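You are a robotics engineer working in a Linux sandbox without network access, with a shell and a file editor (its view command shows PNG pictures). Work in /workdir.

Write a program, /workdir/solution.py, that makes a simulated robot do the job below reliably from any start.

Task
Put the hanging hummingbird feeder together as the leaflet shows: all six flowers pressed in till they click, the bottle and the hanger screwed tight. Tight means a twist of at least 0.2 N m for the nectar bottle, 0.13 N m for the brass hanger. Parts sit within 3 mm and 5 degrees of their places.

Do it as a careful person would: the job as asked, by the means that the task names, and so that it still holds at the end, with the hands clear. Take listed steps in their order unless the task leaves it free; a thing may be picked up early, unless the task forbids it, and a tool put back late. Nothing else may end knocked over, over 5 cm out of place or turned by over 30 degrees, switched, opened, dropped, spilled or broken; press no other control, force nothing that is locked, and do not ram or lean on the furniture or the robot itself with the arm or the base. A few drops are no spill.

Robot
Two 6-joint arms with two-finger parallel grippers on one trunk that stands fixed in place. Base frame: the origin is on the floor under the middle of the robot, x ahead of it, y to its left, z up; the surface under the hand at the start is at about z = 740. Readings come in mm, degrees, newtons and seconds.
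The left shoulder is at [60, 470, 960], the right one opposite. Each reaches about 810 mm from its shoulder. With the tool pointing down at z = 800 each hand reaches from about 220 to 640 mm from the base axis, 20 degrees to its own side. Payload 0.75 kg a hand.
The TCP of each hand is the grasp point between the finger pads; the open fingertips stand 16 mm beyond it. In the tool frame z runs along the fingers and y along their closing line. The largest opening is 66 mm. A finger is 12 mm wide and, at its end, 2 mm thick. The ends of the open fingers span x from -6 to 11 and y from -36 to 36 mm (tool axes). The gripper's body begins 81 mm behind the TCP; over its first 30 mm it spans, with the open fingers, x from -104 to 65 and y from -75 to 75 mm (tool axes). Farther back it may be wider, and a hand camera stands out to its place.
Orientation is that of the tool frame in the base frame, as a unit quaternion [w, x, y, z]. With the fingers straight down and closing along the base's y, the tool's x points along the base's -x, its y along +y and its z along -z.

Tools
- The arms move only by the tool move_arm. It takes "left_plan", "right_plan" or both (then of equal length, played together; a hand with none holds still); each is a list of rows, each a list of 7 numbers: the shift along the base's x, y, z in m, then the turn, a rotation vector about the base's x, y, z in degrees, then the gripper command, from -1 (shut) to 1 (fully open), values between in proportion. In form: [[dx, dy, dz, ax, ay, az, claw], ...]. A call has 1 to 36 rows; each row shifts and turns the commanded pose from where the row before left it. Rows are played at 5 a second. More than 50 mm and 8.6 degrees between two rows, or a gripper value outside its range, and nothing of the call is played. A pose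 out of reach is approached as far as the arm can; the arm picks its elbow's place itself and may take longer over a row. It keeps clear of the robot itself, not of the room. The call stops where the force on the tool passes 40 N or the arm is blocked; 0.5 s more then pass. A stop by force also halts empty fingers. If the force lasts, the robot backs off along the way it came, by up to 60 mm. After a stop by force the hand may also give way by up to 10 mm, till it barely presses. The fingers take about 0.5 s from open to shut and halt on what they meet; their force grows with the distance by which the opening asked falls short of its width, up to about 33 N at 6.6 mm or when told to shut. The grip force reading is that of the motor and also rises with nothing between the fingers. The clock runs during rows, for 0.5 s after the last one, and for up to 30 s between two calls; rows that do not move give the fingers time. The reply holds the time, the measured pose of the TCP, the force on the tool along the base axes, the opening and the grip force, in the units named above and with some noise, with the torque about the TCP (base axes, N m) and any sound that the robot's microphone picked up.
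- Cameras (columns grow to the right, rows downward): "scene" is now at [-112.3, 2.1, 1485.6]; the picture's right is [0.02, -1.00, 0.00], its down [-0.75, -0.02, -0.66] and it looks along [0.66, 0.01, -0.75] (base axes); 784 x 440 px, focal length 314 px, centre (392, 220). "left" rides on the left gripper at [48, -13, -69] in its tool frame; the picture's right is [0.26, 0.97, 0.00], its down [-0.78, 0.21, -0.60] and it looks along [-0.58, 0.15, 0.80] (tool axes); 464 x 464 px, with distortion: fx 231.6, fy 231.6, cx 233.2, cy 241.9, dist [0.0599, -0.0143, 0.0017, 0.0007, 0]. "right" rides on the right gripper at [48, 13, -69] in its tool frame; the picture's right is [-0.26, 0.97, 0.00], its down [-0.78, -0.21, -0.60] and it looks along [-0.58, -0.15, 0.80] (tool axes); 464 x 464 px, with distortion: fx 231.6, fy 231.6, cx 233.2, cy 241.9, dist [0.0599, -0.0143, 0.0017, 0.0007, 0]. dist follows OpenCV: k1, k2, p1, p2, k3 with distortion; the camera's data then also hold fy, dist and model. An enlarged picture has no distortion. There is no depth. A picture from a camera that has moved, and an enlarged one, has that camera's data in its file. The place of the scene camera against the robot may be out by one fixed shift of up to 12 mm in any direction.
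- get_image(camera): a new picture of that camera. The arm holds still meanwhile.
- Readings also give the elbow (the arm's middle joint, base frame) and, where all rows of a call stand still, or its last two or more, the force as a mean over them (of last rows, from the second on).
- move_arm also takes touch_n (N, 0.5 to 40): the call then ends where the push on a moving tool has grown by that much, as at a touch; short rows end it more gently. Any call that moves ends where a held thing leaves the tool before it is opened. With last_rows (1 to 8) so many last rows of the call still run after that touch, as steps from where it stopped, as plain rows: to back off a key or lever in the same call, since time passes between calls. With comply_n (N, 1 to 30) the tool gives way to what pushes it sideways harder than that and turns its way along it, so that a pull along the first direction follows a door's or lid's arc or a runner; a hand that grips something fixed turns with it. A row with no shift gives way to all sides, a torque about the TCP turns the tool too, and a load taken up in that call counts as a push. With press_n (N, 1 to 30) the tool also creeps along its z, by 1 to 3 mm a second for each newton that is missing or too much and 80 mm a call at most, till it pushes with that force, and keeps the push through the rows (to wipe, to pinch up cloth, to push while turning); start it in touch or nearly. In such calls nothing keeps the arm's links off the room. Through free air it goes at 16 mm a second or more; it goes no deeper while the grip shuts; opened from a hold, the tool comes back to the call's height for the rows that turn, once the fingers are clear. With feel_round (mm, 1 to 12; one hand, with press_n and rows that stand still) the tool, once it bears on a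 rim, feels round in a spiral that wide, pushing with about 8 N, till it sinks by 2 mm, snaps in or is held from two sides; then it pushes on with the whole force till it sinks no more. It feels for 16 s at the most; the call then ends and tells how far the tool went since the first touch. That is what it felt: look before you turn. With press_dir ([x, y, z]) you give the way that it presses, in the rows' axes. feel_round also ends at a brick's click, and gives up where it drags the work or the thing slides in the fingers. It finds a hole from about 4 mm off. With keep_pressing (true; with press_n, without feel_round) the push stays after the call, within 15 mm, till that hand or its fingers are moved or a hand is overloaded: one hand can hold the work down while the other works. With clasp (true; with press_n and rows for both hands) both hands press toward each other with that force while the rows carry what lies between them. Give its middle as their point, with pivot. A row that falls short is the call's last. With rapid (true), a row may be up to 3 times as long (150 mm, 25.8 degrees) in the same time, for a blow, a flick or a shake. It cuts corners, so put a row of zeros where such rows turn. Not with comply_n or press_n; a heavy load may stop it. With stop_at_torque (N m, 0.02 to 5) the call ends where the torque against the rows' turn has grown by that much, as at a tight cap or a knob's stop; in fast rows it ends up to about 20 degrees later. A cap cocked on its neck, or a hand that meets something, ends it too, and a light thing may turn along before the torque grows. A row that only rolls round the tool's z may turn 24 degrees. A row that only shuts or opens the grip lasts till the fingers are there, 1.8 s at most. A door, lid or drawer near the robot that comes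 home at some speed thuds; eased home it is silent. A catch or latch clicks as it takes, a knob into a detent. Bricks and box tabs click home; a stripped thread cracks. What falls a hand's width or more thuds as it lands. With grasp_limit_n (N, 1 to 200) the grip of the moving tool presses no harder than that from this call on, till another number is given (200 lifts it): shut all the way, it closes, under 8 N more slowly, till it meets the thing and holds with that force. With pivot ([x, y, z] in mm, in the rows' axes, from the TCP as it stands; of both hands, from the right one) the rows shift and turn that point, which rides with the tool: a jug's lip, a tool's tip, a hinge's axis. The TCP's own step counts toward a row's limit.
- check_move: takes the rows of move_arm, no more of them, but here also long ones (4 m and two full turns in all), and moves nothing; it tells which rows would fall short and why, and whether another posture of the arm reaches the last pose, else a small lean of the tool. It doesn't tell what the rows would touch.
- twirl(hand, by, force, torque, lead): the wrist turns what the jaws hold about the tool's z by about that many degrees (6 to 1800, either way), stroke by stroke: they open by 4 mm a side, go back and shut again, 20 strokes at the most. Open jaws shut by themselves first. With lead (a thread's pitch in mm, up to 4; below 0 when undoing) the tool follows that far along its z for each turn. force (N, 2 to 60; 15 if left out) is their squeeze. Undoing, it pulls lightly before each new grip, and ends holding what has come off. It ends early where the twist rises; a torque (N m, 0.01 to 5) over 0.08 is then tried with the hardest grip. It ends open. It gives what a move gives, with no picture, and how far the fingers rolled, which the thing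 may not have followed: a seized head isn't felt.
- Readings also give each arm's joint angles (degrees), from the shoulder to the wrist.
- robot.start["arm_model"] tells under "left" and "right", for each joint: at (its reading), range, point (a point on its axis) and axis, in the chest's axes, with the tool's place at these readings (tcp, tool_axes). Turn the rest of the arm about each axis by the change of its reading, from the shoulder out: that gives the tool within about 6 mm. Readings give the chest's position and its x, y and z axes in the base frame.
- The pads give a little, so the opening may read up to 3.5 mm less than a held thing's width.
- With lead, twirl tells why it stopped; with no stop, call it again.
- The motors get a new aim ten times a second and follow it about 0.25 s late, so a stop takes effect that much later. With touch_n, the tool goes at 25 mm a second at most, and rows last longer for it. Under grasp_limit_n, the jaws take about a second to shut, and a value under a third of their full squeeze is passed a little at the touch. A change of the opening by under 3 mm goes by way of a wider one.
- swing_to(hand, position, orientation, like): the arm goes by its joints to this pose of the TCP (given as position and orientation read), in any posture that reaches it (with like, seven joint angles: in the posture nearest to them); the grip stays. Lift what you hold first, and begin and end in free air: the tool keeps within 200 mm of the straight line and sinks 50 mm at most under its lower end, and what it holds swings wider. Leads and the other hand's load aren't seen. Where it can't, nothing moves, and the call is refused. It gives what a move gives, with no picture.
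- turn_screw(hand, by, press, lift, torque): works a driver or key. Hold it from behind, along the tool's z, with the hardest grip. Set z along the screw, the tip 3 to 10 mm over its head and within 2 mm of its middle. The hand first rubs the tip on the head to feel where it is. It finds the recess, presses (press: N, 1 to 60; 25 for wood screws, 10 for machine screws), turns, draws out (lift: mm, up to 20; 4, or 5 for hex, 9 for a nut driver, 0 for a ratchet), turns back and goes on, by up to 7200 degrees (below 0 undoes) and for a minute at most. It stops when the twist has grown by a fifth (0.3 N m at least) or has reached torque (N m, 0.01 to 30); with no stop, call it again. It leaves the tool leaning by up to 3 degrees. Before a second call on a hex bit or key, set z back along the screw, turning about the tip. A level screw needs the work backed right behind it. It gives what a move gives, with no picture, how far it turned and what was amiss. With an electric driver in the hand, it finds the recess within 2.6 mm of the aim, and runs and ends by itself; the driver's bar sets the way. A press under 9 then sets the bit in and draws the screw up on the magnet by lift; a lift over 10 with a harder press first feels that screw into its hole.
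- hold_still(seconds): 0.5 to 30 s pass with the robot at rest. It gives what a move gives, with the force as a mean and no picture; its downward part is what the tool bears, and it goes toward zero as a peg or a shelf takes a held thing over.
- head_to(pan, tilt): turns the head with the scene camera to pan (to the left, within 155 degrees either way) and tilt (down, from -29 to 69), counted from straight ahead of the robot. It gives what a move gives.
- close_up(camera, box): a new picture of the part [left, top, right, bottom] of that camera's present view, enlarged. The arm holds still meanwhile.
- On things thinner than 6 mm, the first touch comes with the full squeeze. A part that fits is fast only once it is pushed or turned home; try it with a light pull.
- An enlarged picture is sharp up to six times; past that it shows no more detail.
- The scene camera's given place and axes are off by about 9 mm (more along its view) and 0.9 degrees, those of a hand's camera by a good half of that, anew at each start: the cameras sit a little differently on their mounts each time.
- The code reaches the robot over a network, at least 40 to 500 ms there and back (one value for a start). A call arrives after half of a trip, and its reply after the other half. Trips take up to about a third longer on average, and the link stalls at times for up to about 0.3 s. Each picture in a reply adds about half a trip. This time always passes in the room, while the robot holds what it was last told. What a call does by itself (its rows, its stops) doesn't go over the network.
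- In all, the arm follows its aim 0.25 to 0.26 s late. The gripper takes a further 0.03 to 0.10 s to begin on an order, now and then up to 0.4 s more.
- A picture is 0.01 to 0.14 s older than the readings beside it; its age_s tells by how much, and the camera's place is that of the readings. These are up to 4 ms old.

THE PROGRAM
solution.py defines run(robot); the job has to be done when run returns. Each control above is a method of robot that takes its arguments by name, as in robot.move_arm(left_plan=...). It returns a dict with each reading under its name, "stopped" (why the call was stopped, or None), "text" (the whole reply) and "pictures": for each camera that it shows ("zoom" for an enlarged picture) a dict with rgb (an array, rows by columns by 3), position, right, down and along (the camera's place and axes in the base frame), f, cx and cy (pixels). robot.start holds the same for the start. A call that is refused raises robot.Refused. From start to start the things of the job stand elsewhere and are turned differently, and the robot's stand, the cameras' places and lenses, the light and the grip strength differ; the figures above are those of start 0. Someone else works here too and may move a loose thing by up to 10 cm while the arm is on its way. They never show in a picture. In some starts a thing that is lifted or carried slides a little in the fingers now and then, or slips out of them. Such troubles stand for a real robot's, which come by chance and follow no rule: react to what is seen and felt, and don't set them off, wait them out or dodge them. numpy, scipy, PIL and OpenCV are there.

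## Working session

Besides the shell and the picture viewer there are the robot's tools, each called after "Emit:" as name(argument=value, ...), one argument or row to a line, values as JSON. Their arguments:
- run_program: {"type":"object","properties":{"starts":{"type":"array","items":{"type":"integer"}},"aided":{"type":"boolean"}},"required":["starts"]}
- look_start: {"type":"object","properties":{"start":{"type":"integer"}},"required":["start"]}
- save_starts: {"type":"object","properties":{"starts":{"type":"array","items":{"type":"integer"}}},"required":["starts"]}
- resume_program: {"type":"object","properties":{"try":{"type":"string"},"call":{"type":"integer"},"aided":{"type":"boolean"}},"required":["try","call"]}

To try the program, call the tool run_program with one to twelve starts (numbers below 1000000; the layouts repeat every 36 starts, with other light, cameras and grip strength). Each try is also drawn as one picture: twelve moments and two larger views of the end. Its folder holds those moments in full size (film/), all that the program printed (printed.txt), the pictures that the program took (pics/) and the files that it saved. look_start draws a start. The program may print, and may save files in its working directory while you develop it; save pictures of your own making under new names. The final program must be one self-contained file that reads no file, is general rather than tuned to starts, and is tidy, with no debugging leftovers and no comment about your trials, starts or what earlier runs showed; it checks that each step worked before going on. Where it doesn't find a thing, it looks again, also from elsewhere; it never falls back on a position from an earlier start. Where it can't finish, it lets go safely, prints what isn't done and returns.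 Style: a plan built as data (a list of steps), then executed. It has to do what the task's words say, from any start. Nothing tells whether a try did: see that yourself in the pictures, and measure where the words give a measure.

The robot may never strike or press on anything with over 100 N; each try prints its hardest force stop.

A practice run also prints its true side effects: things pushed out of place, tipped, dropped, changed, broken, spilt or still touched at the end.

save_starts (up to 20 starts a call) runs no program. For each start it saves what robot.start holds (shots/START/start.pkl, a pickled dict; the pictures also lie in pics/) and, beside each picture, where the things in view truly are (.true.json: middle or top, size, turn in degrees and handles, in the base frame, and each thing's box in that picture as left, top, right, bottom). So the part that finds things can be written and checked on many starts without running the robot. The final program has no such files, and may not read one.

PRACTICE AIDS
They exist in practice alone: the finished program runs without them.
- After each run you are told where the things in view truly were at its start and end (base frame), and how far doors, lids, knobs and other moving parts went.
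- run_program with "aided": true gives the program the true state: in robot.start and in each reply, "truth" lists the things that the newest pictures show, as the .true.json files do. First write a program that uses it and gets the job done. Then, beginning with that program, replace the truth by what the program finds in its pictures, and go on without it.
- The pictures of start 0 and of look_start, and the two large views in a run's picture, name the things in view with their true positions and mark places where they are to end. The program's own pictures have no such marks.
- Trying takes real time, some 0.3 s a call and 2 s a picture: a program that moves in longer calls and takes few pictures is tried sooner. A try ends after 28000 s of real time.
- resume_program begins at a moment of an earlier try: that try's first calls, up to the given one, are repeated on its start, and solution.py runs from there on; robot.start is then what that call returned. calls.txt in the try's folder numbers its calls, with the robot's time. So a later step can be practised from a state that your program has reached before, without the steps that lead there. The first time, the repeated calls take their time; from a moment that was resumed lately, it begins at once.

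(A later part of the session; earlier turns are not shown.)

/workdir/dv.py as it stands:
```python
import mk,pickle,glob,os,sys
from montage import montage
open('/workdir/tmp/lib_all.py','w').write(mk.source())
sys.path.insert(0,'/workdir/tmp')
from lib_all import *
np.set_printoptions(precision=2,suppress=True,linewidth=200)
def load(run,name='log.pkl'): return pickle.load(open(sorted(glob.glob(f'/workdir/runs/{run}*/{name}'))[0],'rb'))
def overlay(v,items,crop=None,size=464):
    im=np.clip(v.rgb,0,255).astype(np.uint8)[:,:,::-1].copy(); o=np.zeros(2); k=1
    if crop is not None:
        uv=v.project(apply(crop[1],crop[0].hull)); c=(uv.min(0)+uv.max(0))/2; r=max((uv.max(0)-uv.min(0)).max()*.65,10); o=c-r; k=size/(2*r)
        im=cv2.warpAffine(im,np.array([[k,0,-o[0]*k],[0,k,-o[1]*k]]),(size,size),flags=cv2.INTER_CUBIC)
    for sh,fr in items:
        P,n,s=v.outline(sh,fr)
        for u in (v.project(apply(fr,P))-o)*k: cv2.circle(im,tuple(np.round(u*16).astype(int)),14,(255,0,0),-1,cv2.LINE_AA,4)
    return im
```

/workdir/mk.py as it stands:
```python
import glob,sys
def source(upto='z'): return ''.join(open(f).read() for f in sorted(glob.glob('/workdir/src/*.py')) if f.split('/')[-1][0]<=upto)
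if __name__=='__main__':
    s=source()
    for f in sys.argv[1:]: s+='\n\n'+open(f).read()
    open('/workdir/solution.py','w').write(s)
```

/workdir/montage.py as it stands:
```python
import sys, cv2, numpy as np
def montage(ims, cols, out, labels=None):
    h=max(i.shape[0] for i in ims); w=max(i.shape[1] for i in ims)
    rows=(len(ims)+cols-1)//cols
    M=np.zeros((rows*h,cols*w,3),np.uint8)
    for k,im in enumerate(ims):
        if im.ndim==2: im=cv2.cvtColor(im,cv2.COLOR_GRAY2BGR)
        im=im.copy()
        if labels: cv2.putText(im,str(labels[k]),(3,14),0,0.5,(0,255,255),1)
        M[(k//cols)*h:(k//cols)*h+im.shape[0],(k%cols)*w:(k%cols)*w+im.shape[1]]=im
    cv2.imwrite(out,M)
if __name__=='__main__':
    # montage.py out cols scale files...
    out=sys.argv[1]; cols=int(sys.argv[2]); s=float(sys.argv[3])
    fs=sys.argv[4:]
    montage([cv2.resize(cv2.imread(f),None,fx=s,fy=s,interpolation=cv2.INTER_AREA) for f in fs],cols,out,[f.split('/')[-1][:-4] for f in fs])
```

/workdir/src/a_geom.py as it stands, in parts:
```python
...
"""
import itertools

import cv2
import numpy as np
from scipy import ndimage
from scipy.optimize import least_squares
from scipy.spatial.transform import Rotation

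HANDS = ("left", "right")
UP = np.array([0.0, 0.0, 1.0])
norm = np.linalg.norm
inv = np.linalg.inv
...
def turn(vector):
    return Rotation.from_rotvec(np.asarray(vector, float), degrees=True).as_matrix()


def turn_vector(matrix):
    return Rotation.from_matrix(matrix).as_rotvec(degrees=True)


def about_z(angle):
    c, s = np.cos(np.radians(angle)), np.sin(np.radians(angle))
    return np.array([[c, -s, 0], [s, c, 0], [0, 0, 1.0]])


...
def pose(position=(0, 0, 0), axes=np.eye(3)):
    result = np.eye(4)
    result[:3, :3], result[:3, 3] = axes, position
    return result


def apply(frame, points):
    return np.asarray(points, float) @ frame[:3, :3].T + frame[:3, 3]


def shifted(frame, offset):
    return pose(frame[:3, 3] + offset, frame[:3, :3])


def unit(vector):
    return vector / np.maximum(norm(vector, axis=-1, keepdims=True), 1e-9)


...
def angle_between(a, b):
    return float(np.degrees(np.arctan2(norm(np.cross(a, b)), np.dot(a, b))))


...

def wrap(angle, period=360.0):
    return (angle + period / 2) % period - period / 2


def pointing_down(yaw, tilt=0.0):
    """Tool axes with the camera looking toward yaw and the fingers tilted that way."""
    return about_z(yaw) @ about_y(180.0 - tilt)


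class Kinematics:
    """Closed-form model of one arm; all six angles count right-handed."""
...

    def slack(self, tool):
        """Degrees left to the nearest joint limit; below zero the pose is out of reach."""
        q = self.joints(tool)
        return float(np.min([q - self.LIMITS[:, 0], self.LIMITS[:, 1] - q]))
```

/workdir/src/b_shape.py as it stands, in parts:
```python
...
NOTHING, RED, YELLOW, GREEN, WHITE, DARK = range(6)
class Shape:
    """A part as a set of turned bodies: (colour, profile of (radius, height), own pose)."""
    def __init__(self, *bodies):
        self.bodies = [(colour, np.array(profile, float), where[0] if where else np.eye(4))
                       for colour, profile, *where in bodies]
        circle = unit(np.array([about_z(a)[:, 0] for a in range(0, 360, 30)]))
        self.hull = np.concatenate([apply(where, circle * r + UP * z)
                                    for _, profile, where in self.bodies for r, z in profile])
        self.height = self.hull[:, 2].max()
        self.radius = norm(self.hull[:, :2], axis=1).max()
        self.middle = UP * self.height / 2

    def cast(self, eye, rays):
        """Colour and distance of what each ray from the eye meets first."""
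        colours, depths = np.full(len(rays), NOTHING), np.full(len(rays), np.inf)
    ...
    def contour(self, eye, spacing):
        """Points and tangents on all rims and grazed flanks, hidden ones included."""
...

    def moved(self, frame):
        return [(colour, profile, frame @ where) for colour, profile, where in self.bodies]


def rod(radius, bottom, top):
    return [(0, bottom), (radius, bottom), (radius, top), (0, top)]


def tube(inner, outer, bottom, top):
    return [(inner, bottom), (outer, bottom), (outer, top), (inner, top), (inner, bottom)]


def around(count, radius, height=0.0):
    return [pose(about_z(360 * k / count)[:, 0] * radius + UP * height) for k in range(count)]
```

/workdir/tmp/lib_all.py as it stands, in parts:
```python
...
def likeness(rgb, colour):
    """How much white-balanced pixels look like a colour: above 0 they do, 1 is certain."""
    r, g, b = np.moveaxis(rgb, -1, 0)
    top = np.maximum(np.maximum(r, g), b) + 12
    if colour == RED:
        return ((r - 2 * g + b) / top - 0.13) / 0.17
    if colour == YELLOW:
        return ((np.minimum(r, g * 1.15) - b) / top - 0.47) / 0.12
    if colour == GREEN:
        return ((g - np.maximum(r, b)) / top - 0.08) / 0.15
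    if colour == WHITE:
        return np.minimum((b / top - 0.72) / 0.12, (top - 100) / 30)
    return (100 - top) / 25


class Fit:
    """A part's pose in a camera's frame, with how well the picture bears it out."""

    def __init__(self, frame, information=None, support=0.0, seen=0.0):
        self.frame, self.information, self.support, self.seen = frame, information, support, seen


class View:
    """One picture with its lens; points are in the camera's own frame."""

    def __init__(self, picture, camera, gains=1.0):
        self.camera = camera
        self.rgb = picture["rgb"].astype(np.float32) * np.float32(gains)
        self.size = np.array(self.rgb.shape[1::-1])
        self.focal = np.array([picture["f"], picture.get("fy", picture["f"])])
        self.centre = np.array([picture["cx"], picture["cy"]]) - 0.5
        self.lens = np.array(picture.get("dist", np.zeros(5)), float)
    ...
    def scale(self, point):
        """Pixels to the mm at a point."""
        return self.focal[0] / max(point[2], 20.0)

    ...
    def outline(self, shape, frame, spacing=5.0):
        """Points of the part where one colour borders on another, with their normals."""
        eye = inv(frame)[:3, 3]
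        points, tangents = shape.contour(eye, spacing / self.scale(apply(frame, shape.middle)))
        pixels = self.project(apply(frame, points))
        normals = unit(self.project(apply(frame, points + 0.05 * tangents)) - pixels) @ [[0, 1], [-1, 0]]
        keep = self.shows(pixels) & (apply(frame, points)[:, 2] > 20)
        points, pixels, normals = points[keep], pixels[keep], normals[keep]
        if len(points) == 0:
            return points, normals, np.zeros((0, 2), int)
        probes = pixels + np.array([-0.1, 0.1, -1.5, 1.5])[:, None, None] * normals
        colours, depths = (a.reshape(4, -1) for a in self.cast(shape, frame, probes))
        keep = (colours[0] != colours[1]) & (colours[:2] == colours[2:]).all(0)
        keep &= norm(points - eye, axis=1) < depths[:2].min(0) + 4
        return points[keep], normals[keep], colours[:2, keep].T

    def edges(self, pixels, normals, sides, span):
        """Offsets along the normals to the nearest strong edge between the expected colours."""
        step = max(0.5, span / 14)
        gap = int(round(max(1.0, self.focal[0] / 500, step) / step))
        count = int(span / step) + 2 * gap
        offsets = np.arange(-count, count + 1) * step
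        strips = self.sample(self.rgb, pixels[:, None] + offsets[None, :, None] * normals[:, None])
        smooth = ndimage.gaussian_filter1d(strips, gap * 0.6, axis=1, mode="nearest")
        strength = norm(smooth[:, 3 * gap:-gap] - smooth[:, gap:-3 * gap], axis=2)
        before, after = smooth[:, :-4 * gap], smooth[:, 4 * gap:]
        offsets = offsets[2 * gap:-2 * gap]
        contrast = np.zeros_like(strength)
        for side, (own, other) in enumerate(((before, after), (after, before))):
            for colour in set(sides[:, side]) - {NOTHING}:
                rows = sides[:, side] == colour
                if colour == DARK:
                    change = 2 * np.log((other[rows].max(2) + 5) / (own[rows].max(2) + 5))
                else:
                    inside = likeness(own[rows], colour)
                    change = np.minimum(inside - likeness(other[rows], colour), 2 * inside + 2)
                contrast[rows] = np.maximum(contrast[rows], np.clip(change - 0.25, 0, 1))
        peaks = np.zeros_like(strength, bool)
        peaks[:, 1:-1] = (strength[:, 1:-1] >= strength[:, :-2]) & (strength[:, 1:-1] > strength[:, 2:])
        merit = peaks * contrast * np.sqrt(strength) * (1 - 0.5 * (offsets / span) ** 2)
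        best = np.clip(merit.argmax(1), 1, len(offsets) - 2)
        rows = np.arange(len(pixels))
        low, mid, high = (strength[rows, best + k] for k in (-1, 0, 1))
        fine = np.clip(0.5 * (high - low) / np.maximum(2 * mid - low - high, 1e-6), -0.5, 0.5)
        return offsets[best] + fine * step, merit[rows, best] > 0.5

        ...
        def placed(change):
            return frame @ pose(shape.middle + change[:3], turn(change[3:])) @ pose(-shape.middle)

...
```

View /workdir/tmp/m.png

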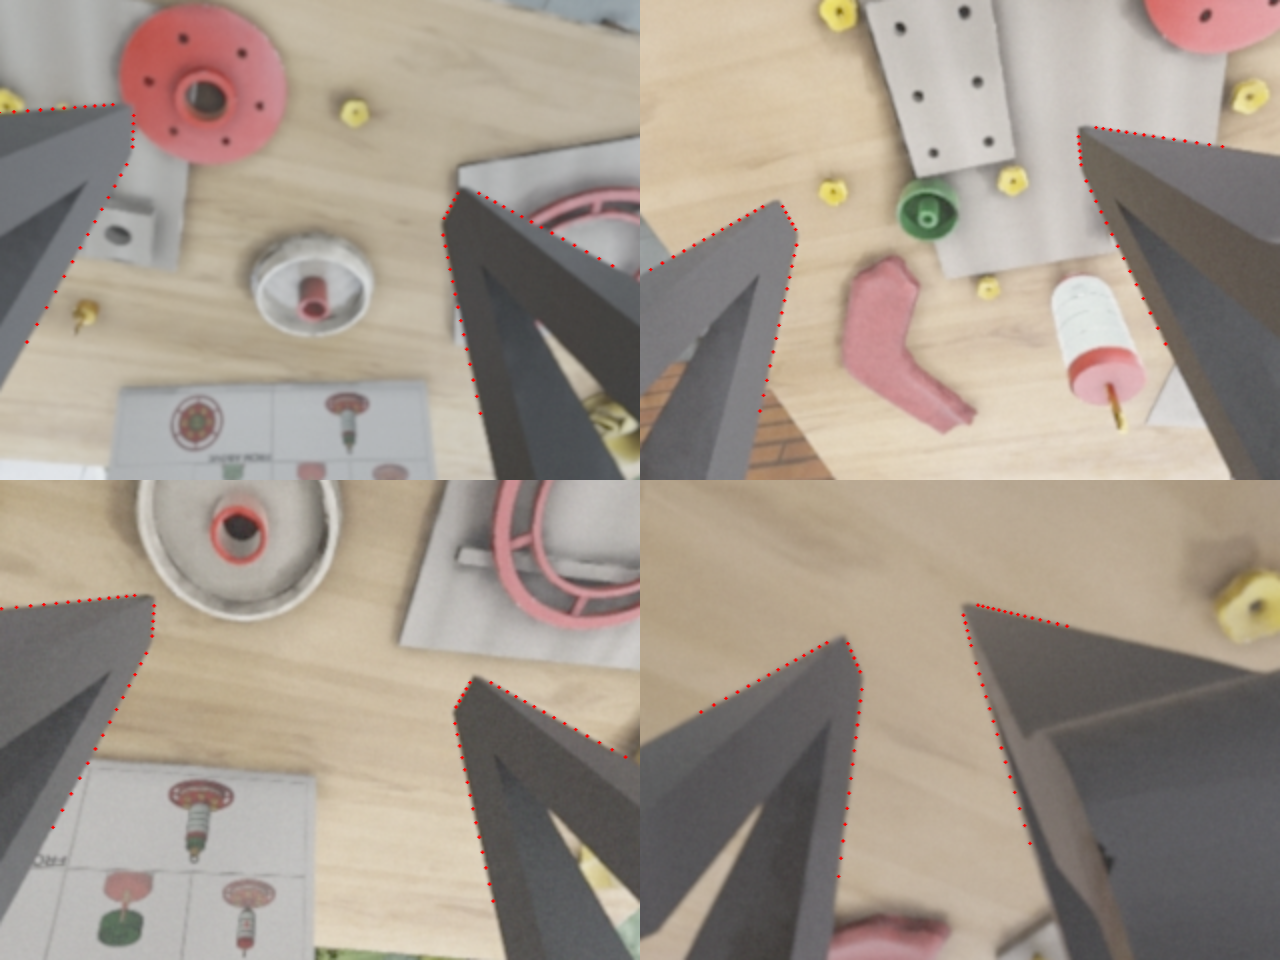

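```bash
cd /workdir && grep -n "go(" exp/e1.py exp/e4.py | head; python3 - <<'E'
import pickle,json,numpy as np
for s in range(20):
    r=pickle.load(open(f'shots/{s}/start.pkl','rb')); p=r['pictures']
    T=json.load(open(f'shots/{s}/pics/000_scene.true.json'))['things']
    print(s,r['head pan, tilt'],round(p['scene']['f']),round(p['left']['f']),r['chest position'],np.round(r['left_position']),np.round(r['right_position']),[(t['name'][:5],t['centre'][:2],t['yaw'],t['size'][2]) for t in T if 'board' in t['name']])
E
```

```text
exp/e1.py:3:    x.go('left',[250,560,1080],toolR(0)); x.show('left')
exp/e1.py:4:    x.go('right',[300,-450,1080],toolR(0)); x.show('right')
exp/e1.py:16:        x.go('right',[300,-100,1080],toolR(yaw)); x.show('right')
exp/e1.py:18:    x.go('right',[300,-100,1080],toolR(40));x.show('right')
exp/e1.py:20:        x.go('right',[300,-100,1080]); x.show('right','zero')
exp/e1.py:22:        x.go('right',[300+i+1,-100,1080]); x.show('right','x+1')
exp/e1.py:24:        x.go('right',[308-i-1,-100,1080]); x.show('right','x-1')
exp/e1.py:26:        x.go('right',[300,-100,1080+i+1]); x.show('right','z+1')
exp/e1.py:28:        x.go('right',[300,-100,1088-i-1]); x.show('right','z-1')
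exp/e4.py:7:        if x.cmd[h][0][2]<890: x.go(h,[*x.cmd[h][0][:2],900])
0 [1.3, 48.5] 314 232 [-0.1, 0.1, 959.9] [ 278.   83. 1058.] [ 360. -213. 1030.] [('right', [460.0, -105.0], -90.0, 25.0)]
1 [23.6, 50.3] 265 232 [0.1, -0.2, 959.9] [ 360.  277. 1013.] [ 348.  -64. 1023.] [('right', [460.0, -5.0], -90.0, 25.0), ('left ', [444.0, 551.0], -83.0, 19.0)]
2 [15.0, 56.1] 348 232 [-0.1, -0.1, 959.8] [ 375.  270. 1047.] [ 349.  -58. 1007.] [('right', [460.0, -5.0], -90.0, 25.0), ('left ', [449.0, 523.0], -80.0, 19.0)]
3 [24.1, 53.0] 359 232 [0.1, -0.1, 959.9] [ 392.  307. 1013.] [ 287.  -44. 1040.] [('right', [360.0, -5.0], -90.0, 25.0), ('left ', [349.0, 539.0], -84.0, 19.0)]
4 [31.8, 50.8] 298 232 [-0.2, 0.1, 960.0] [ 326.  262. 1078.] [353.  17. 954.] [('right', [360.0, -5.0], -90.0, 25.0)]
5 [-0.3, 60.8] 277 232 [-0.1, 0.0, 960.1] [ 361.  394. 1027.] [289.  18. 995.] [('right', [418.0, 46.0], -90.0, 25.0), ('left ', [402.0, 635.0], -89.0, 19.0)]
6 [12.0, 51.9] 322 232 [-0.1, 0.0, 960.0] [ 336.  111. 1041.] [ 265. -117. 1073.] [('right', [410.0, -105.0], -90.0, 25.0)]
7 [10.8, 59.0] 293 232 [-0.1, 0.1, 960.2] [ 348.  355. 1056.] [289.  20. 999.] [('right', [410.0, -55.0], -90.0, 25.0), ('left ', [387.0, 484.0], -80.0, 19.0)]
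8 [-13.5, 51.6] 317 232 [-0.1, -0.0, 959.9] [ 333.  122. 1027.] [ 308. -175. 1077.] [('right', [460.0, -205.0], -90.0, 25.0), ('left ', [517.0, 333.0], -91.0, 19.0)]
9 [15.0, 60.5] 274 232 [-0.2, -0.0, 960.1] [ 356.  218. 1014.] [344. -82. 980.] [('right', [410.0, -155.0], -90.0, 25.0), ('left ', [422.0, 409.0], -90.0, 19.0)]
10 [31.5, 48.2] 272 232 [0.1, 0.2, 959.8] [ 358.  477. 1041.] [288.  21. 954.] [('right', [360.0, 45.0], -90.0, 25.0), ('left ', [345.0, 631.0], -89.0, 19.0)]
11 [18.2, 62.7] 280 232 [-0.0, -0.1, 959.8] [ 398.  237. 1026.] [281. -70. 956.] [('right', [410.0, -55.0], -90.0, 25.0), ('left ', [475.0, 488.0], -92.0, 19.0)]
12 [29.7, 54.8] 272 232 [0.1, 0.1, 960.0] [ 336.  376. 1065.] [288.  25. 954.] [('right', [394.0, 56.0], -94.0, 25.0), ('left ', [453.0, 581.0], -96.0, 19.0)]
13 [16.2, 52.3] 350 232 [-0.2, -0.0, 959.9] [ 329.  132. 1059.] [ 278.  -83. 1079.] [('right', [410.0, -105.0], -90.0, 25.0)]
14 [-2.2, 42.7] 274 232 [-0.0, 0.1, 960.1] [ 307.  178. 1079.] [ 317. -159. 1061.] [('right', [460.0, -105.0], -90.0, 25.0), ('left ', [480.0, 405.0], -83.0, 19.0)]
15 [17.0, 43.3] 272 232 [-0.0, -0.0, 960.0] [ 401.  347. 1076.] [353.  13. 954.] [('right', [410.0, 45.0], -90.0, 25.0), ('left ', [438.0, 555.0], -91.0, 19.0)]
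16 [-2.0, 55.2] 296 232 [0.2, -0.1, 959.9] [ 322.  148. 1038.] [ 367. -201. 1003.] [('right', [460.0, -105.0], -90.0, 25.0)]
17 [0.7, 55.4] 336 232 [-0.2, 0.3, 959.9] [ 355.  223. 1074.] [ 277.  -84. 1051.] [('right', [460.0, -105.0], -90.0, 25.0), ('left ', [471.0, 444.0], -96.0, 19.0)]
18 [0.8, 57.7] 268 232 [-0.1, -0.1, 960.2] [ 443.  359. 1045.] [ 348.  -64. 1015.] [('right', [410.0, 45.0], -90.0, 25.0), ('left ', [378.0, 604.0], -90.0, 19.0)]
19 [0.8, 59.2] 270 232 [0.2, 0.1, 960.0] [382. 232. 987.] [ 284.  -57. 1050.] [('right', [410.0, 45.0], -90.0, 25.0)]
```

```bash
cd /workdir && python3 - <<'E'
from dv import *
D=load('003'); L=D['log']
print([(l['tag'],l['cam'],round(l['pic']['f'])) for l in L][:30]); print(L[0]['state']['left_position'],L[0]['state']['right_position'])
cv2.imwrite('tmp/m.png',L[0]['pic']['rgb'][:,:,::-1])
E
```

```text
[('', 'scene', 272), ('feeder basin', 'scene', 1629), ('perch ring', 'scene', 1086), ('feeder cover', 'scene', 1629), ('nectar bottle', 'scene', 1628), ('ant moat', 'scene', 1629), ('brass hanger', 'scene', 1629), ('', 'scene', 1628), ('', 'scene', 1630), ('', 'scene', 1628), ('', 'scene', 1629), ('', 'scene', 597), ('', 'scene', 597), ('', 'scene', 597)]
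[252.1, 561.9, 1079.9] [301.9, -448.8, 1087.3]
```

View /workdir/tmp/m.png

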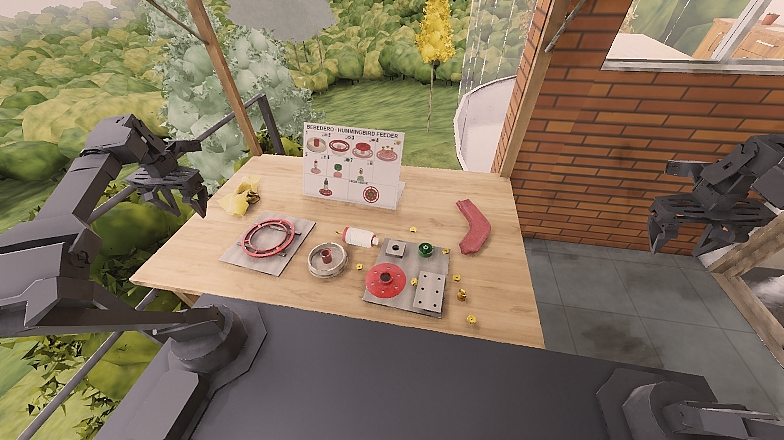

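```bash
cd /workdir && python3 - <<'E'
import re
s=open('src/a_geom.py').read()
s=s.replace("import itertools\n","import itertools\nfrom typing import NamedTuple\n").replace("from scipy.optimize import least_squares\n","")
s=s.replace('''def unit(vector):''','''def nudged(frame, change, about=np.zeros(3)):
    """A frame shifted and turned a little in its own axes, round one of its points."""
    return frame @ pose(about + change[:3], turn(change[3:])) @ pose(-about)


def difference(frame, other, about=np.zeros(3)):
    """The change that nudges frame into other."""
    step = inv(frame) @ other
    return np.r_[apply(step, about) - about, turn_vector(step[:3, :3])]


def blend(frame, other, share):
    return nudged(frame, share * difference(frame, other))


def grid(*axes):
    return np.stack(np.meshgrid(*axes, indexing="ij"), -1)


def unit(vector):''')
s=s.replace('''def wrap(angle''','''def tilt_of(frame):
    return angle_between(frame[:3, 2], UP)


def wrap(angle''')
s=s.replace('''    def slack(self, tool):
        """Degrees left to the nearest joint limit; below zero the pose is out of reach."""
        q = self.joints(tool)
''','''    def slack(self, q):
        """Degrees left to the nearest joint limit; below zero the pose is out of reach."""
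''')
open('src/a_geom.py','w').write(s)
s=open('src/b_shape.py').read()
s=s.replace('''    def moved(self, frame):
        return [(colour, profile, frame @ where) for colour, profile, where in self.bodies]
''','''    def distance(self, points):
        """From each point to the surface; below zero inside."""
        least = np.full(len(points), np.inf)
        for _, profile, where in self.bodies:
            local = apply(inv(where), points)
            offset = np.c_[norm(local[:, :2], axis=1), local[:, 2]][:, None] - profile[:-1]
            span = np.diff(profile, axis=0)
            along = np.clip((offset * span).sum(2) / (span ** 2).sum(1), 0, 1)
            gap = norm(offset - along[..., None] * span, axis=2).min(1)
            level = offset[..., 1] / np.where(span[:, 1] == 0, 1e-9, span[:, 1])
            crossed = (level >= 0) & (level < 1) & (level * span[:, 0] > offset[..., 0])
            least = np.minimum(least, np.where(crossed.sum(1) % 2, -gap, gap))
        return least
''')
s=s.replace('''    return [pose(about_z(360 * k / count)[:, 0] * radius + UP * height) for k in range(count)]''','''    return [pose((0, 0, height), about_z(360 * k / count)) @ pose((0, radius, 0)) for k in range(count)]''')
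s=s.replace('''        self.middle = UP * self.height / 2
''','''        self.middle = UP * self.height / 2
        self.extent = norm(self.hull - self.middle, axis=1).max()
        self.colours = {colour for colour, _, _ in self.bodies} - {DARK}
''')
s=s.replace('''        circle = unit(np.array([about_z(a)[:, 0] for a in range(0, 360, 30)]))''','''        circle = np.array([about_z(a)[:, 0] for a in range(0, 360, 15)])''')
s=s.replace('''        self.height = self.hull''','''        self.hull = np.unique(self.hull.round(3), axis=0)
        self.height = self.hull''')
open('src/b_shape.py','w').write(s)
E
cat > src/c_parts.py <<'E'


class Kind(NamedTuple):
    """What is known of a sort of part before it is seen."""
    shape: Shape
    colour: int          # by which it is looked for
    period: float        # turn after which it looks the same; 0 for any
    rests: tuple         # tilts of its axis at which it can lie
    grip: tuple          # where the fingers pinch it: (radius, height)
    width: float         # across that place
    bite: float          # how far the fingertips reach past that place
    count: int = 1


PORTS = around(6, 43.8, 4.0)
EYELET = [(10.4 + 2.1 * np.cos(a), 2.1 * np.sin(a)) for a in np.linspace(0, 2 * np.pi, 9)]
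PETAL = [(0, 10.5), (5.3, 10.5), (6.2, 11.4), (6.2, 17.1), (5.3, 18), (0, 18)]
SPOKES = [spoke @ pose(axes=turn((-90, 0, 0))) for spoke in around(6, 0.0, 4.3)]
KINDS = {
    "ring": Kind(
        Shape((RED, tube(82.6, 91.7, 0, 8.6)), (RED, tube(62.6, 67, 0, 8.6)),
              *[(RED, rod(2.5, 67, 82.6), spoke) for spoke in SPOKES]),
        RED, 60, (0,), (87.2, 4.5), 9, 3.5),
    "cover": Kind(
        Shape((RED, [(17, 0), (63.2, 0), (63.2, 2), (48, 4), (22.6, 4), (22.6, 17), (17, 17), (17, 0)]),
              *[(DARK, [(0, 0.05), (4, 0.05)], port) for port in PORTS]),
        RED, 60, (0,), (0, 12), 45, 5),
    "basin": Kind(
        Shape((WHITE, [(0, 0), (67, 0), (67, 8.5), (61.8, 8.5), (60.7, 28.5), (56.5, 28.5),
                       (56.5, 7.8), (0, 7.8)]),
              (RED, tube(12.2, 16, 7.8, 48))),
        RED, 0, (0,), (0, 39), 32, 8),
    "bottle": Kind(
        Shape((WHITE, rod(11.9, 0, 12.7)), (RED, rod(21.2, 12.7, 15.8)),
              (WHITE, [(0, 15.8), (20.2, 15.8), (25.8, 25), (28.8, 34), (28.8, 112.1), (0, 112.1)]),
              (RED, [(0, 112.1), (28.8, 112.1), (28.8, 123.3), (26.3, 125.9), (0, 125.9)]),
              (YELLOW, rod(3.6, 125.9, 162))),
        RED, 0, (0, 90), (0, 110), 57.6, 10),
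    "moat": Kind(
        Shape((GREEN, [(4.3, 0), (25.5, 0), (25.5, 23), (23.5, 23), (23.5, 3), (7.6, 3), (7.6, 26),
                       (4.3, 26), (4.3, 0)])),
        GREEN, 0, (0, 90, 180), (0, 13), 51, 7),
    "flower": Kind(
        Shape((YELLOW, [(0, 0), (2.7, 0), (3.7, 1.5), (3.7, 10.5), (0, 10.5)]),
              *[(YELLOW, PETAL, petal) for petal in around(5, 5.2)]),
        YELLOW, 72, (0, 47, 90, 180), (0, 14.5), 22, 2.8, count=6),
    "hanger": Kind(
        Shape((YELLOW, [(0, 0), (12.8, 0), (12.8, 15.5), (11.5, 16.8), (0, 16.8)]),
              (YELLOW, EYELET, pose((0, 0, 28.7), turn((90, 0, 0))))),
        YELLOW, 180, (0, 90, 111), (0, 9), 25.6, 5),
}

TABLE = 740.0
WORKSPACE = np.array([[205.0, -430.0], [745.0, 770.0]])
FINGER_EDGE = np.array([[-16.5, 3.9, -24], [-2.2, 0, 16], [7.6, 0, 16], [7.6, 2.3, 16], [13.8, 14.9, -14]])
FINGERTIP = np.array([2.0, 0.0, 16.0])
WIDE_OPEN = 66.0
E
cat > src/d_view.py <<'E'


# -------------------------------------------------------------------- vision

WOOD = np.array([190.0, 160.0, 115.0])


def likeness(rgb, colour):
    """How much white-balanced pixels look like a colour: above 0 they do, 1 is certain."""
    r, g, b = np.moveaxis(rgb, -1, 0)
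    top = np.maximum(np.maximum(r, g), b) + 12
    if colour == RED:
        return ((r - 2 * g + b) / top - 0.10) / 0.17
    if colour == YELLOW:
        return ((np.minimum(r, g * 1.15) - b) / top - 0.47) / 0.12
    if colour == GREEN:
        return ((g - np.maximum(r, b)) / top - 0.05) / 0.15
    if colour == WHITE:
        return np.minimum((b / top - 0.72) / 0.12, (top - 100) / 30)
    return (100 - top) / 25


class Fit(NamedTuple):
    """A part's pose in a camera's frame, with how well the picture bears it out."""
    frame: np.ndarray
    information: np.ndarray = np.zeros((6, 6))
    pull: np.ndarray = np.zeros(6)
    support: float = 0.0
    seen: int = 0


class View:
    """One picture with its lens; points are in the camera's own frame."""

    def __init__(self, picture, camera, gains=1.0):
        self.camera = camera
        self.rgb = picture["rgb"].astype(np.float32) * np.float32(gains)
        self.size = np.array(self.rgb.shape[1::-1])
        self.focal = np.array([picture["f"], picture.get("fy", picture["f"])])
        self.centre = np.array([picture["cx"], picture["cy"]]) - 0.5
        self.lens = np.array(picture.get("dist", np.zeros(5)), float)
        axes = np.stack([picture["right"], picture["down"], picture["along"]], 1)
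        self.reported = pose(picture["position"], Rotation.from_matrix(axes).as_matrix())
        self.blocked = np.zeros(self.rgb.shape[:2], np.uint8)

    def project(self, points):
        flat = points[..., :2] / np.maximum(points[..., 2:], 1.0)
        x, y = flat[..., 0], flat[..., 1]
        k1, k2, p1, p2, _ = self.lens
        r2 = np.minimum(x * x + y * y, 3.0)
        bend = np.stack([2 * p1 * x * y + p2 * (r2 + 2 * x * x),
                         p1 * (r2 + 2 * y * y) + 2 * p2 * x * y], -1)
        return (flat * (1 + k1 * r2 + k2 * r2 * r2)[..., None] + bend) * self.focal + self.centre

    def rays(self, pixels):
        flat = (np.asarray(pixels, float).reshape(-1, 1, 2) - self.centre) / self.focal
        flat = cv2.undistortPoints(flat, np.eye(3), self.lens)[:, 0]
        return unit(np.c_[flat, np.ones(len(flat))])

    def sample(self, pixels):
        pixels = pixels.astype(np.float32)
        return cv2.remap(self.rgb, pixels[..., 0], pixels[..., 1], cv2.INTER_LINEAR,
                         borderMode=cv2.BORDER_REPLICATE)

    def shows(self, pixels, margin=3):
        inside = ((pixels > margin) & (pixels < self.size - 1 - margin)).all(-1)
        index = np.clip(np.nan_to_num(pixels), 0, self.size - 1).astype(int)
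        return inside & (self.blocked[index[..., 1], index[..., 0]] == 0)

    def scale(self, point):
        """Pixels to the mm at a point."""
        return self.focal[0] / max(point[2], 20.0)

    def normals(self, frame, points, tangents):
        step = self.project(apply(frame, points + 0.05 * tangents)) - self.project(apply(frame, points))
        return unit(step) @ [[0, 1], [-1, 0]]

    def cast(self, things, pixels):
        """Colour, distance and index of the first of these (shape, frame) pairs at each pixel."""
        rays = self.rays(pixels)
        colours, owners = np.full(len(rays), NOTHING), np.full(len(rays), -1)
        depths = np.full(len(rays), np.inf)
        for index, (shape, frame) in enumerate(things):
            near = np.flatnonzero(norm(np.cross(rays, apply(frame, shape.middle)), axis=1) < shape.extent + 1)
            if len(near):
                colour, depth = shape.cast(inv(frame)[:3, 3], rays[near] @ frame[:3, :3])
                first = depth < depths[near]
                colours[near[first]], depths[near[first]], owners[near[first]] = colour[first], depth[first], index
        return colours, depths, owners

    def outline(self, shape, frame, others=()):
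        """Points of the part where one colour borders on another, with their normals."""
        eye = inv(frame)[:3, 3]
        spacing = min(5.0 / self.scale(apply(frame, shape.middle)), shape.radius / 5)
        points, tangents = shape.contour(eye, spacing)
        pixels, normals = self.project(apply(frame, points)), self.normals(frame, points, tangents)
        keep = self.shows(pixels) & (apply(frame, points)[:, 2] > 20)
        points, pixels, normals = points[keep], pixels[keep], normals[keep]
        if len(points) == 0:
            return points, normals, np.zeros((0, 2), int)
        probes = pixels + np.array([-0.1, 0.1, -1.5, 1.5])[:, None, None] * normals
        colours, depths, owners = (a.reshape(4, -1) for a in self.cast([(shape, frame), *others], probes))
        keep = (colours[0] != colours[1]) & (colours[:2] == colours[2:]).all(0) & (owners[:2] == 0).any(0)
        keep &= norm(points - eye, axis=1) < depths[:2].min(0) + 4
        return points[keep], normals[keep], colours[:2, keep].T

    def edges(self, pixels, normals, sides, span):
        """Offsets along the normals to the nearest strong edge between the expected colours."""
        step = max(0.5, span / 14)
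        gap = int(round(max(1.0, self.focal[0] / 500, step) / step))
        count = int(span / step) + 2 * gap
        offsets = np.arange(-count, count + 1) * step
        strips = self.sample(pixels[:, None] + offsets[None, :, None] * normals[:, None])
        smooth = ndimage.gaussian_filter1d(strips, gap * 0.6, axis=1, mode="nearest")
        strength = norm(smooth[:, 3 * gap:-gap] - smooth[:, gap:-3 * gap], axis=2)
        before, after = smooth[:, :-4 * gap], smooth[:, 4 * gap:]
        offsets = offsets[2 * gap:-2 * gap]
        contrast = np.zeros_like(strength)
        for side, (own, other) in enumerate(((before, after), (after, before))):
            for colour in set(sides[:, side]) - {NOTHING}:
                rows = sides[:, side] == colour
                if colour == DARK:
                    change = 2 * np.log((other[rows].max(2) + 5) / (own[rows].max(2) + 5))
                else:
                    inside = likeness(own[rows], colour)
                    change = np.minimum(inside - likeness(other[rows], colour), 2 * inside + 2)
                contrast[rows] = np.maximum(contrast[rows], np.clip(change - 0.25, 0, 1))
        peaks = np.zeros_like(strength, bool)
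        peaks[:, 1:-1] = (strength[:, 1:-1] >= strength[:, :-2]) & (strength[:, 1:-1] > strength[:, 2:])
        merit = peaks * contrast * np.sqrt(strength) * (1 - 0.5 * (offsets / span) ** 2)
        best = np.clip(merit.argmax(1), 1, len(offsets) - 2)
        rows = np.arange(len(pixels))
        low, mid, high = (strength[rows, best + k] for k in (-1, 0, 1))
        fine = np.clip(0.5 * (high - low) / np.maximum(2 * mid - low - high, 1e-6), -0.5, 0.5)
        return offsets[best] + fine * step, merit[rows, best] > 0.5

    def align(self, outline, placed, doubt, reach, close):
        """Pull an outline onto the picture's edges, which lie within reach (pixels).

        placed(change) is the pose for six small changes, whose prior covariance is doubt.
        """
        prior, change = inv(doubt), np.zeros(6)
        blur = max(1.0, self.focal[0] / 700)
        spans = np.geomspace(max(reach, 3 * blur), 2.5 * blur, 4)
        for span in [*spans, spans[-1]]:
            points, normals, sides = outline(placed(change))
            if len(points) < 8:
                return Fit(placed(np.zeros(6)))
            pixels = self.project(apply(placed(change), points))
            offsets, found = self.edges(pixels, normals, sides, span)
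            slopes = np.stack([((self.project(apply(placed(change + 0.01 * e), points)) - pixels)
                                * normals).sum(1) / 0.01 for e in np.eye(6)], 1)
            noise, step = max(span / 4, 0.6 * blur), np.zeros(6)
            for _ in range(5):
                weights = found / (1 + ((slopes @ step - offsets) / noise) ** 2) ** 2 / noise ** 2
                weights *= min(1.0, 60 / len(points))
                information = (slopes.T * weights) @ slopes
                step = np.linalg.solve(information + prior, (slopes.T * weights) @ offsets - prior @ change)
            change = change + step
        agree = found & (abs(slopes @ step - offsets) < max(1.2 * blur, close))
        return Fit(placed(change), information, prior @ change, float(agree.mean()), int(agree.sum()))

    def refine(self, shape, frame, doubt, reach=3.0, others=()):
        """Fit a part whose edges lie within reach (mm) of where frame puts them."""
        scale = self.scale(apply(frame, shape.middle))
        return self.align(lambda at: self.outline(shape, at, others),
                          lambda change: nudged(frame, change, shape.middle), doubt, reach * scale, 0.35 * scale)

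    def match(self, shape, frame, reach, others=()):
        """Slide a part's colours over the picture by up to reach (mm): the best pose and its score."""
        middle = apply(frame, shape.middle)
        corners = np.clip(self.project(apply(frame, shape.hull)), -20, self.size + 20)
        cell = max(1.0, np.ptp(corners, axis=0).max() / (40 + shape.extent / 3))
        count = np.ceil(np.ptp(corners, axis=0) / cell).astype(int) + 9
        slide = int(min(reach * self.scale(middle) / cell, 120)) + 1
        pixels = grid(*(np.arange(-slide, n + slide) - 4 for n in count)) * cell + corners.min(0)
        drawn = self.cast([(shape, frame), *others], pixels[slide:-slide, slide:-slide])
        colours, _, owners = (a.reshape(count) for a in drawn)
        rgb, shown = self.sample(pixels), self.shows(pixels, 0).astype(np.float32)
        hits, weights = np.zeros((2, 2 * slide + 1, 2 * slide + 1))
        for colour in shape.colours:
            inside = (colours == colour) & (owners == 0)
            if inside.sum() > 3:
                band = ndimage.binary_dilation(inside, iterations=3) & (colours != colour)
                alike = np.clip(0.5 + likeness(rgb, colour), 0, 1).astype(np.float32) * shown
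                template = inside - band * (0.2 if colour == WHITE else 0.8)
                area = cv2.matchTemplate(shown, inside.astype(np.float32), cv2.TM_CCORR)
                share = cv2.matchTemplate(alike, template.astype(np.float32), cv2.TM_CCORR)
                hits += share / np.maximum(area, 0.7 * inside.sum()) * inside.sum() ** 0.25
                weights += inside.sum() ** 0.25
        scores = hits / np.maximum(weights, 1e-9)
        best = np.array(np.unravel_index(scores.argmax(), scores.shape))
        ray = self.rays(self.project(middle) + (best - slide) * cell)[0]
        return shifted(frame, ray * middle[2] / ray[2] - middle), float(scores.max())

    def find_fingers(self, tool, opening):
        """Fit the fingertips; tool is about where the tool frame lies in the camera's."""
        points, tangents = [], []
        for side in (-1, 1):
            edge = (FINGER_EDGE + [0, opening / 2, 0]) * [1, side, 1]
            for first, count in ((0, 14), (1, 5), (3, 14)):
                points += list(np.linspace(edge[first], edge[first + 1], count + 2)[1:-1])
                tangents += [unit(edge[first + 1] - edge[first]) * side] * count
        points, tangents = np.array(points), np.array(tangents)
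        guesses = [shifted(tool, offset) for offset in grid(*[np.arange(-12, 13, 2.0)] * 3).reshape(-1, 3)]
        pixels = self.project(np.array([apply(guess, points) for guess in guesses]))
        across = 4 * self.normals(tool, points, tangents)
        lighter = np.log((self.sample(pixels - across).max(2) + 5) / (self.sample(pixels + across).max(2) + 5))
        guess = guesses[np.clip(lighter, -0.3, 0.5).sum(1).argmax()]
        sides = np.tile([NOTHING, DARK], (len(points), 1))
        return self.align(lambda at: (points, self.normals(at, points, tangents), sides),
                          lambda change: nudged(guess, change), np.diag([25, 25, 25, 1, 1, 1.0]), 8, 1)

    def block_fingers(self, tool, opening):
        """Mark what the fingers hide."""
        wedges = []
        for side in (-1, 1):
            edge = self.project(apply(tool, (FINGER_EDGE + [0, opening / 2, 0]) * [1, side, 1]))
            ends = [edge[a] + 900 * unit(edge[a] - edge[b]) for a, b in ((4, 3), (0, 1))]
            wedges.append(np.r_[edge, ends].round().astype(np.int32))
        for wedge in wedges if opening > 15 else [cv2.convexHull(np.concatenate(wedges))]:
            cv2.fillPoly(self.blocked, [wedge], 1)
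        grey = (self.rgb.max(2) < 105) & (np.ptp(self.rgb, axis=2) < 22)
        bulge = cv2.morphologyEx(grey.astype(np.uint8), cv2.MORPH_OPEN, np.ones((17, 17)))
        self.blocked |= bulge & cv2.dilate(self.blocked, np.ones((61, 61)))
        self.blocked = cv2.dilate(self.blocked, np.ones((7, 7)))
E
cat > src/e_belief.py <<'E'


# ---------------------------------------------------------------- estimation

def variance(shift, turning):
    """Covariance of three shifts and three turns; each is one deviation or three."""
    return np.diag(np.r_[np.broadcast_to(shift, 3), np.broadcast_to(turning, 3)] ** 2.0)


class Belief:
    """A Kalman filter over named blocks of six errors: of cameras, joints and parts."""

    def __init__(self):
        self.rows, self.mean, self.covariance = {}, np.zeros(0), np.zeros((0, 0))

    def __getitem__(self, name):
        return self.mean[self.rows[name]]

    def fade(self, name, keep, fresh):
        """Keep a share of what is known of a block and add fresh doubt."""
        if name not in self.rows:
            self.rows[name] = np.arange(6) + len(self.mean)
            self.mean, self.covariance = np.pad(self.mean, (0, 6)), np.pad(self.covariance, (0, 6))
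        rows = self.rows[name]
        self.mean[rows] *= keep
        self.covariance[rows] *= keep
        self.covariance[:, rows] *= keep
        self.covariance[np.ix_(rows, rows)] += fresh

    def slopes(self, names, function):
        value, slopes = function(), np.zeros((6, len(self.mean)))
        for row in np.concatenate([self.rows[name] for name in names]):
            self.mean[row] += 1e-3
            slopes[:, row] = (function() - value) / 1e-3
            self.mean[row] -= 1e-3
        return value, slopes

    def doubt(self, names, function):
        _, slopes = self.slopes(names, function)
        return slopes @ self.covariance @ slopes.T

    def learn(self, names, miss, noise, gate=40.0):
        """Take in that miss() should be zero, unless that is too much of a surprise."""
        before = self.mean.copy()
        for _ in range(2):
            value, slopes = self.slopes(names, miss)
            value = value + slopes @ (before - self.mean)
            weight = inv(slopes @ self.covariance @ slopes.T + noise)
            gain = self.covariance @ slopes.T @ weight
            self.mean = before - gain @ value
        if value @ weight @ value > gate:
            self.mean = before
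            return False
        rest = np.eye(len(before)) - gain @ slopes
        self.covariance = rest @ self.covariance @ rest.T + gain @ noise @ gain.T
        return True

    def learn_fit(self, names, predict, fit, about, blur):
        """Take in a fit of what predict() places in the camera's frame; blur is the model's error."""
        noise = inv(fit.information + 1e-4 * np.eye(6))
        return self.learn(names, lambda: difference(fit.frame, predict(), about) - noise @ fit.pull, noise + blur)


class Part:
    """A part at rest, or riding in the hand of an arm."""

    def __init__(self, name, belief, frame, doubt):
        self.name, self.kind, self.shape = name, KINDS[name], KINDS[name].shape
        self.belief, self.fitted = belief, False
        self.put(frame, doubt)

    def put(self, frame, doubt, arm=None):
        """Start afresh from a pose; doubt is in the axes of the base, or of the holding tool."""
        self.arm, self.anchored = arm, inv(arm.tool()) @ frame if arm else frame
        self.belief.fade(self, 0.0, doubt)

    def blocks(self):
        return [self] + (self.arm.blocks if self.arm else [])

    def local(self):
        """Its pose in the base frame, or in the holding tool's."""
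        middle = pose(apply(self.anchored, self.shape.middle))
        return nudged(middle, self.belief[self]) @ inv(middle) @ self.anchored

    def frame(self):
        return self.arm.tool() @ self.local() if self.arm else self.local()

    def middle(self):
        return apply(self.frame(), self.shape.middle)
E
cat > src/f_arm.py <<'E'


# ---------------------------------------------------------------------- arms

class Arm:
    """One arm: its readings, its true pose by the belief, and moves that allow for its friction."""

    FLEX = variance(0.9, 0.25)

    def __init__(self, robot, hand, belief):
        self.robot, self.hand, self.belief = robot, hand, belief
        self.kinematics = Kinematics(robot.start["arm_model"][hand], np.array(robot.start["chest position"]))
        self.blocks = [(hand, "joints"), (hand, "flex")]
        belief.fade((hand, "joints"), 0.0, variance((1.5, 2.0, 2.0), (2.0, 2.0, 3.0)))
        belief.fade((hand, "flex"), 0.0, self.FLEX)
        belief.fade((hand, "mount"), 0.0, variance(3.5, 0.4))
        self.play = np.array([0.2, 1.2, 0.5, 0.25, 0.25, 0.25])
        self.lead, self.claw, self.q = np.zeros(6), WIDE_OPEN, None
        self.read(robot.start)
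        self.mount = inv(self.kinematics.tool(self.q)) @ View(robot.start["pictures"][hand], hand).reported

    def read(self, reply):
        w, *xyz = reply[self.hand + "_orientation"]
        q = self.kinematics.joints(pose(reply[self.hand + "_position"], Rotation.from_quat([*xyz, w]).as_matrix()))
        if self.q is not None:
            keep = np.exp(-norm(q - self.q) / 60)
            self.belief.fade((self.hand, "flex"), keep, (1 - keep ** 2) * self.FLEX)
        self.q, self.reply = q, reply
        self.opening, self.force = reply[self.hand + "_opening"], np.array(reply[self.hand + "_force"])

    def tool(self, q=None):
        """Where the tool truly is at these readings."""
        q = self.q if q is None else q
        return nudged(self.kinematics.tool(q + self.belief[self.hand, "joints"]), self.belief[self.hand, "flex"])

    def joints(self, tool):
        """The readings at which the tool truly has this pose."""
        flex = nudged(np.eye(4), self.belief[self.hand, "flex"])
        return self.kinematics.joints(tool @ inv(flex)) - self.belief[self.hand, "joints"]

    def slack(self, tool):
        offsets = self.belief[self.hand, "joints"]
        q = self.kinematics.joints(tool)
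        return min(self.kinematics.slack(q), self.kinematics.slack(q - offsets))

    def camera(self):
        """The hand camera in the tool frame."""
        return nudged(self.mount, self.belief[self.hand, "mount"])

    def line(self, start, end, step=20.0):
        """Joint readings along a straight line of the tool."""
        gap = difference(start, end)
        count = int(max(norm(gap[:3]) / step, norm(gap[3:]) / 5)) + 1
        path = [self.joints(blend(start, end, (k + 1) / count)) for k in range(count)]
        return list(np.clip(path, *self.kinematics.LIMITS.T))

    def arc(self, start, end, step=35.0):
        """Joint readings along an eased straight line of the joints."""
        gap = difference(self.tool(start), self.tool(end))
        count = int(1.5 * max(norm(gap[:3]) / step, abs(end - start).max() / 9, norm(gap[3:]) / 7.5)) + 1
        return [start + (end - start) * (0.5 - 0.5 * np.cos(np.pi * (k + 1) / count)) for k in range(count)]

    def send(self, rows, **options):
        plan = [[*(row[:3] / 1000), *row[3:], 2 * self.claw / WIDE_OPEN - 1] for row in rows]
        self.read(self.robot.move_arm(**{self.hand + "_plan": np.array(plan).tolist()}, **options))
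        return self.reply["stopped"]

    def follow(self, path, **options):
        """Go through these joint readings; the command leads each joint by its play. Tells of a stop."""
        aims, last, lead = [self.q + self.lead], self.q, self.lead
        for q in path:
            moving = abs(q - last) > 0.04
            lead = np.where(moving, np.sign(q - last) * self.play, lead)
            last = np.where(moving, q, last)
            aims.append(q + lead)
        rows = []
        for a, b in itertools.pairwise(self.kinematics.tool(aim) for aim in aims):
            row = np.r_[b[:3, 3] - a[:3, 3], turn_vector(b[:3, :3] @ a[:3, :3].T)]
            count = int(max(norm(row[:3]) / 49, norm(row[3:]) / 8.5)) + 1
            rows += [row / count] * count
        for first in range(0, len(rows), 36):
            if self.send(rows[first:first + 36], **options):
                self.lead = np.zeros(6)
                return self.reply["stopped"]
        self.lead = np.clip(aims[-1] - self.q, -self.play, self.play)
        return None

    def reach(self, goal, tolerance=0.6, step=20.0, tries=4):
        """Go straight to a true pose and correct what the readings show to be missing."""
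        for _ in range(tries):
            stopped = self.follow(self.line(self.tool(), goal, step))
            miss = difference(self.tool(), goal)
            if stopped or norm(miss[:3]) + 0.5 * norm(miss[3:]) < tolerance:
                break
        return stopped

    def grip(self, opening, **options):
        self.claw = float(np.clip(opening, 0, WIDE_OPEN))
        self.send(np.zeros((2, 6)), **options)
E
cat > exp/x1.py <<'E'
import pickle
class Recorder:
    def __init__(s,robot): s.robot=robot; s.start=robot.start; s.Refused=robot.Refused; s.log=[('start',{},dict(robot.start))]
    def __getattr__(s,n):
        def f(**k):
            r=getattr(s.robot,n)(**k); s.log.append((n,k,dict(r))); return r
        return f
def run(robot):
    robot=Recorder(robot); B=Belief(); A={h:Arm(robot,h,B) for h in HANDS}; ctl=[]
    def park(a):
        s=1 if a.hand=='left' else -1
        a.follow(a.arc(a.q,a.joints(pose((270,s*540,1090),pointing_down(0)))))
    for a in A.values(): park(a)
    robot.head_to(pan=12,tilt=52)
    v=View(robot.get_image(camera='scene')['pictures']['scene'],'scene')
    uv=v.project(apply(inv(v.reported),np.r_[grid(*WORKSPACE.T,[TABLE]).reshape(-1,3),[[745,200,900]]]))
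    lo,hi=uv.min(0),uv.max(0); print(lo,hi)
    n=3; w=(hi[0]-lo[0])/n; w=max(w,(hi[1]-lo[1])/2*784/440); h=w*440/784
    for i in range(n):
        for j in range(2): robot.close_up(camera='scene',box=[float(x) for x in (lo[0]+i*w,lo[1]+j*h,lo[0]+(i+1)*w,lo[1]+(j+1)*h)])
    for h,s,ys in(('left',1,(430,150,280)),('right',-1,(-250,-20,-130))):
        a=A[h]
        for y,x,yaw in zip(ys,(430,360,500),(50*s,-70*s,-10*s)):
            a.follow(a.arc(a.q,a.joints(pose((x,y,980),pointing_down(yaw))))); robot.get_image(camera=h)
        if h=='left':
          rng=np.random.default_rng(1); g=a.tool()
          for k in range(8):
            g=shifted(g,np.r_[rng.normal(0,[1,3][k%2],2),[-8,0,0,8][k%4]])
            for t in range(3):
                q=a.joints(g); q0=a.q; l0=a.lead; a.follow(a.line(a.tool(),g)); ctl.append((k,t,q-q0,a.q-q,l0,a.tool()[:3,3]-g[:3,3]))
        park(a)
    pickle.dump(dict(log=robot.log,ctl=ctl),open('log.pkl','wb'))
E
python3 mk.py exp/x1.py && python3 -c "import solution"
```

```text
(no output)
```

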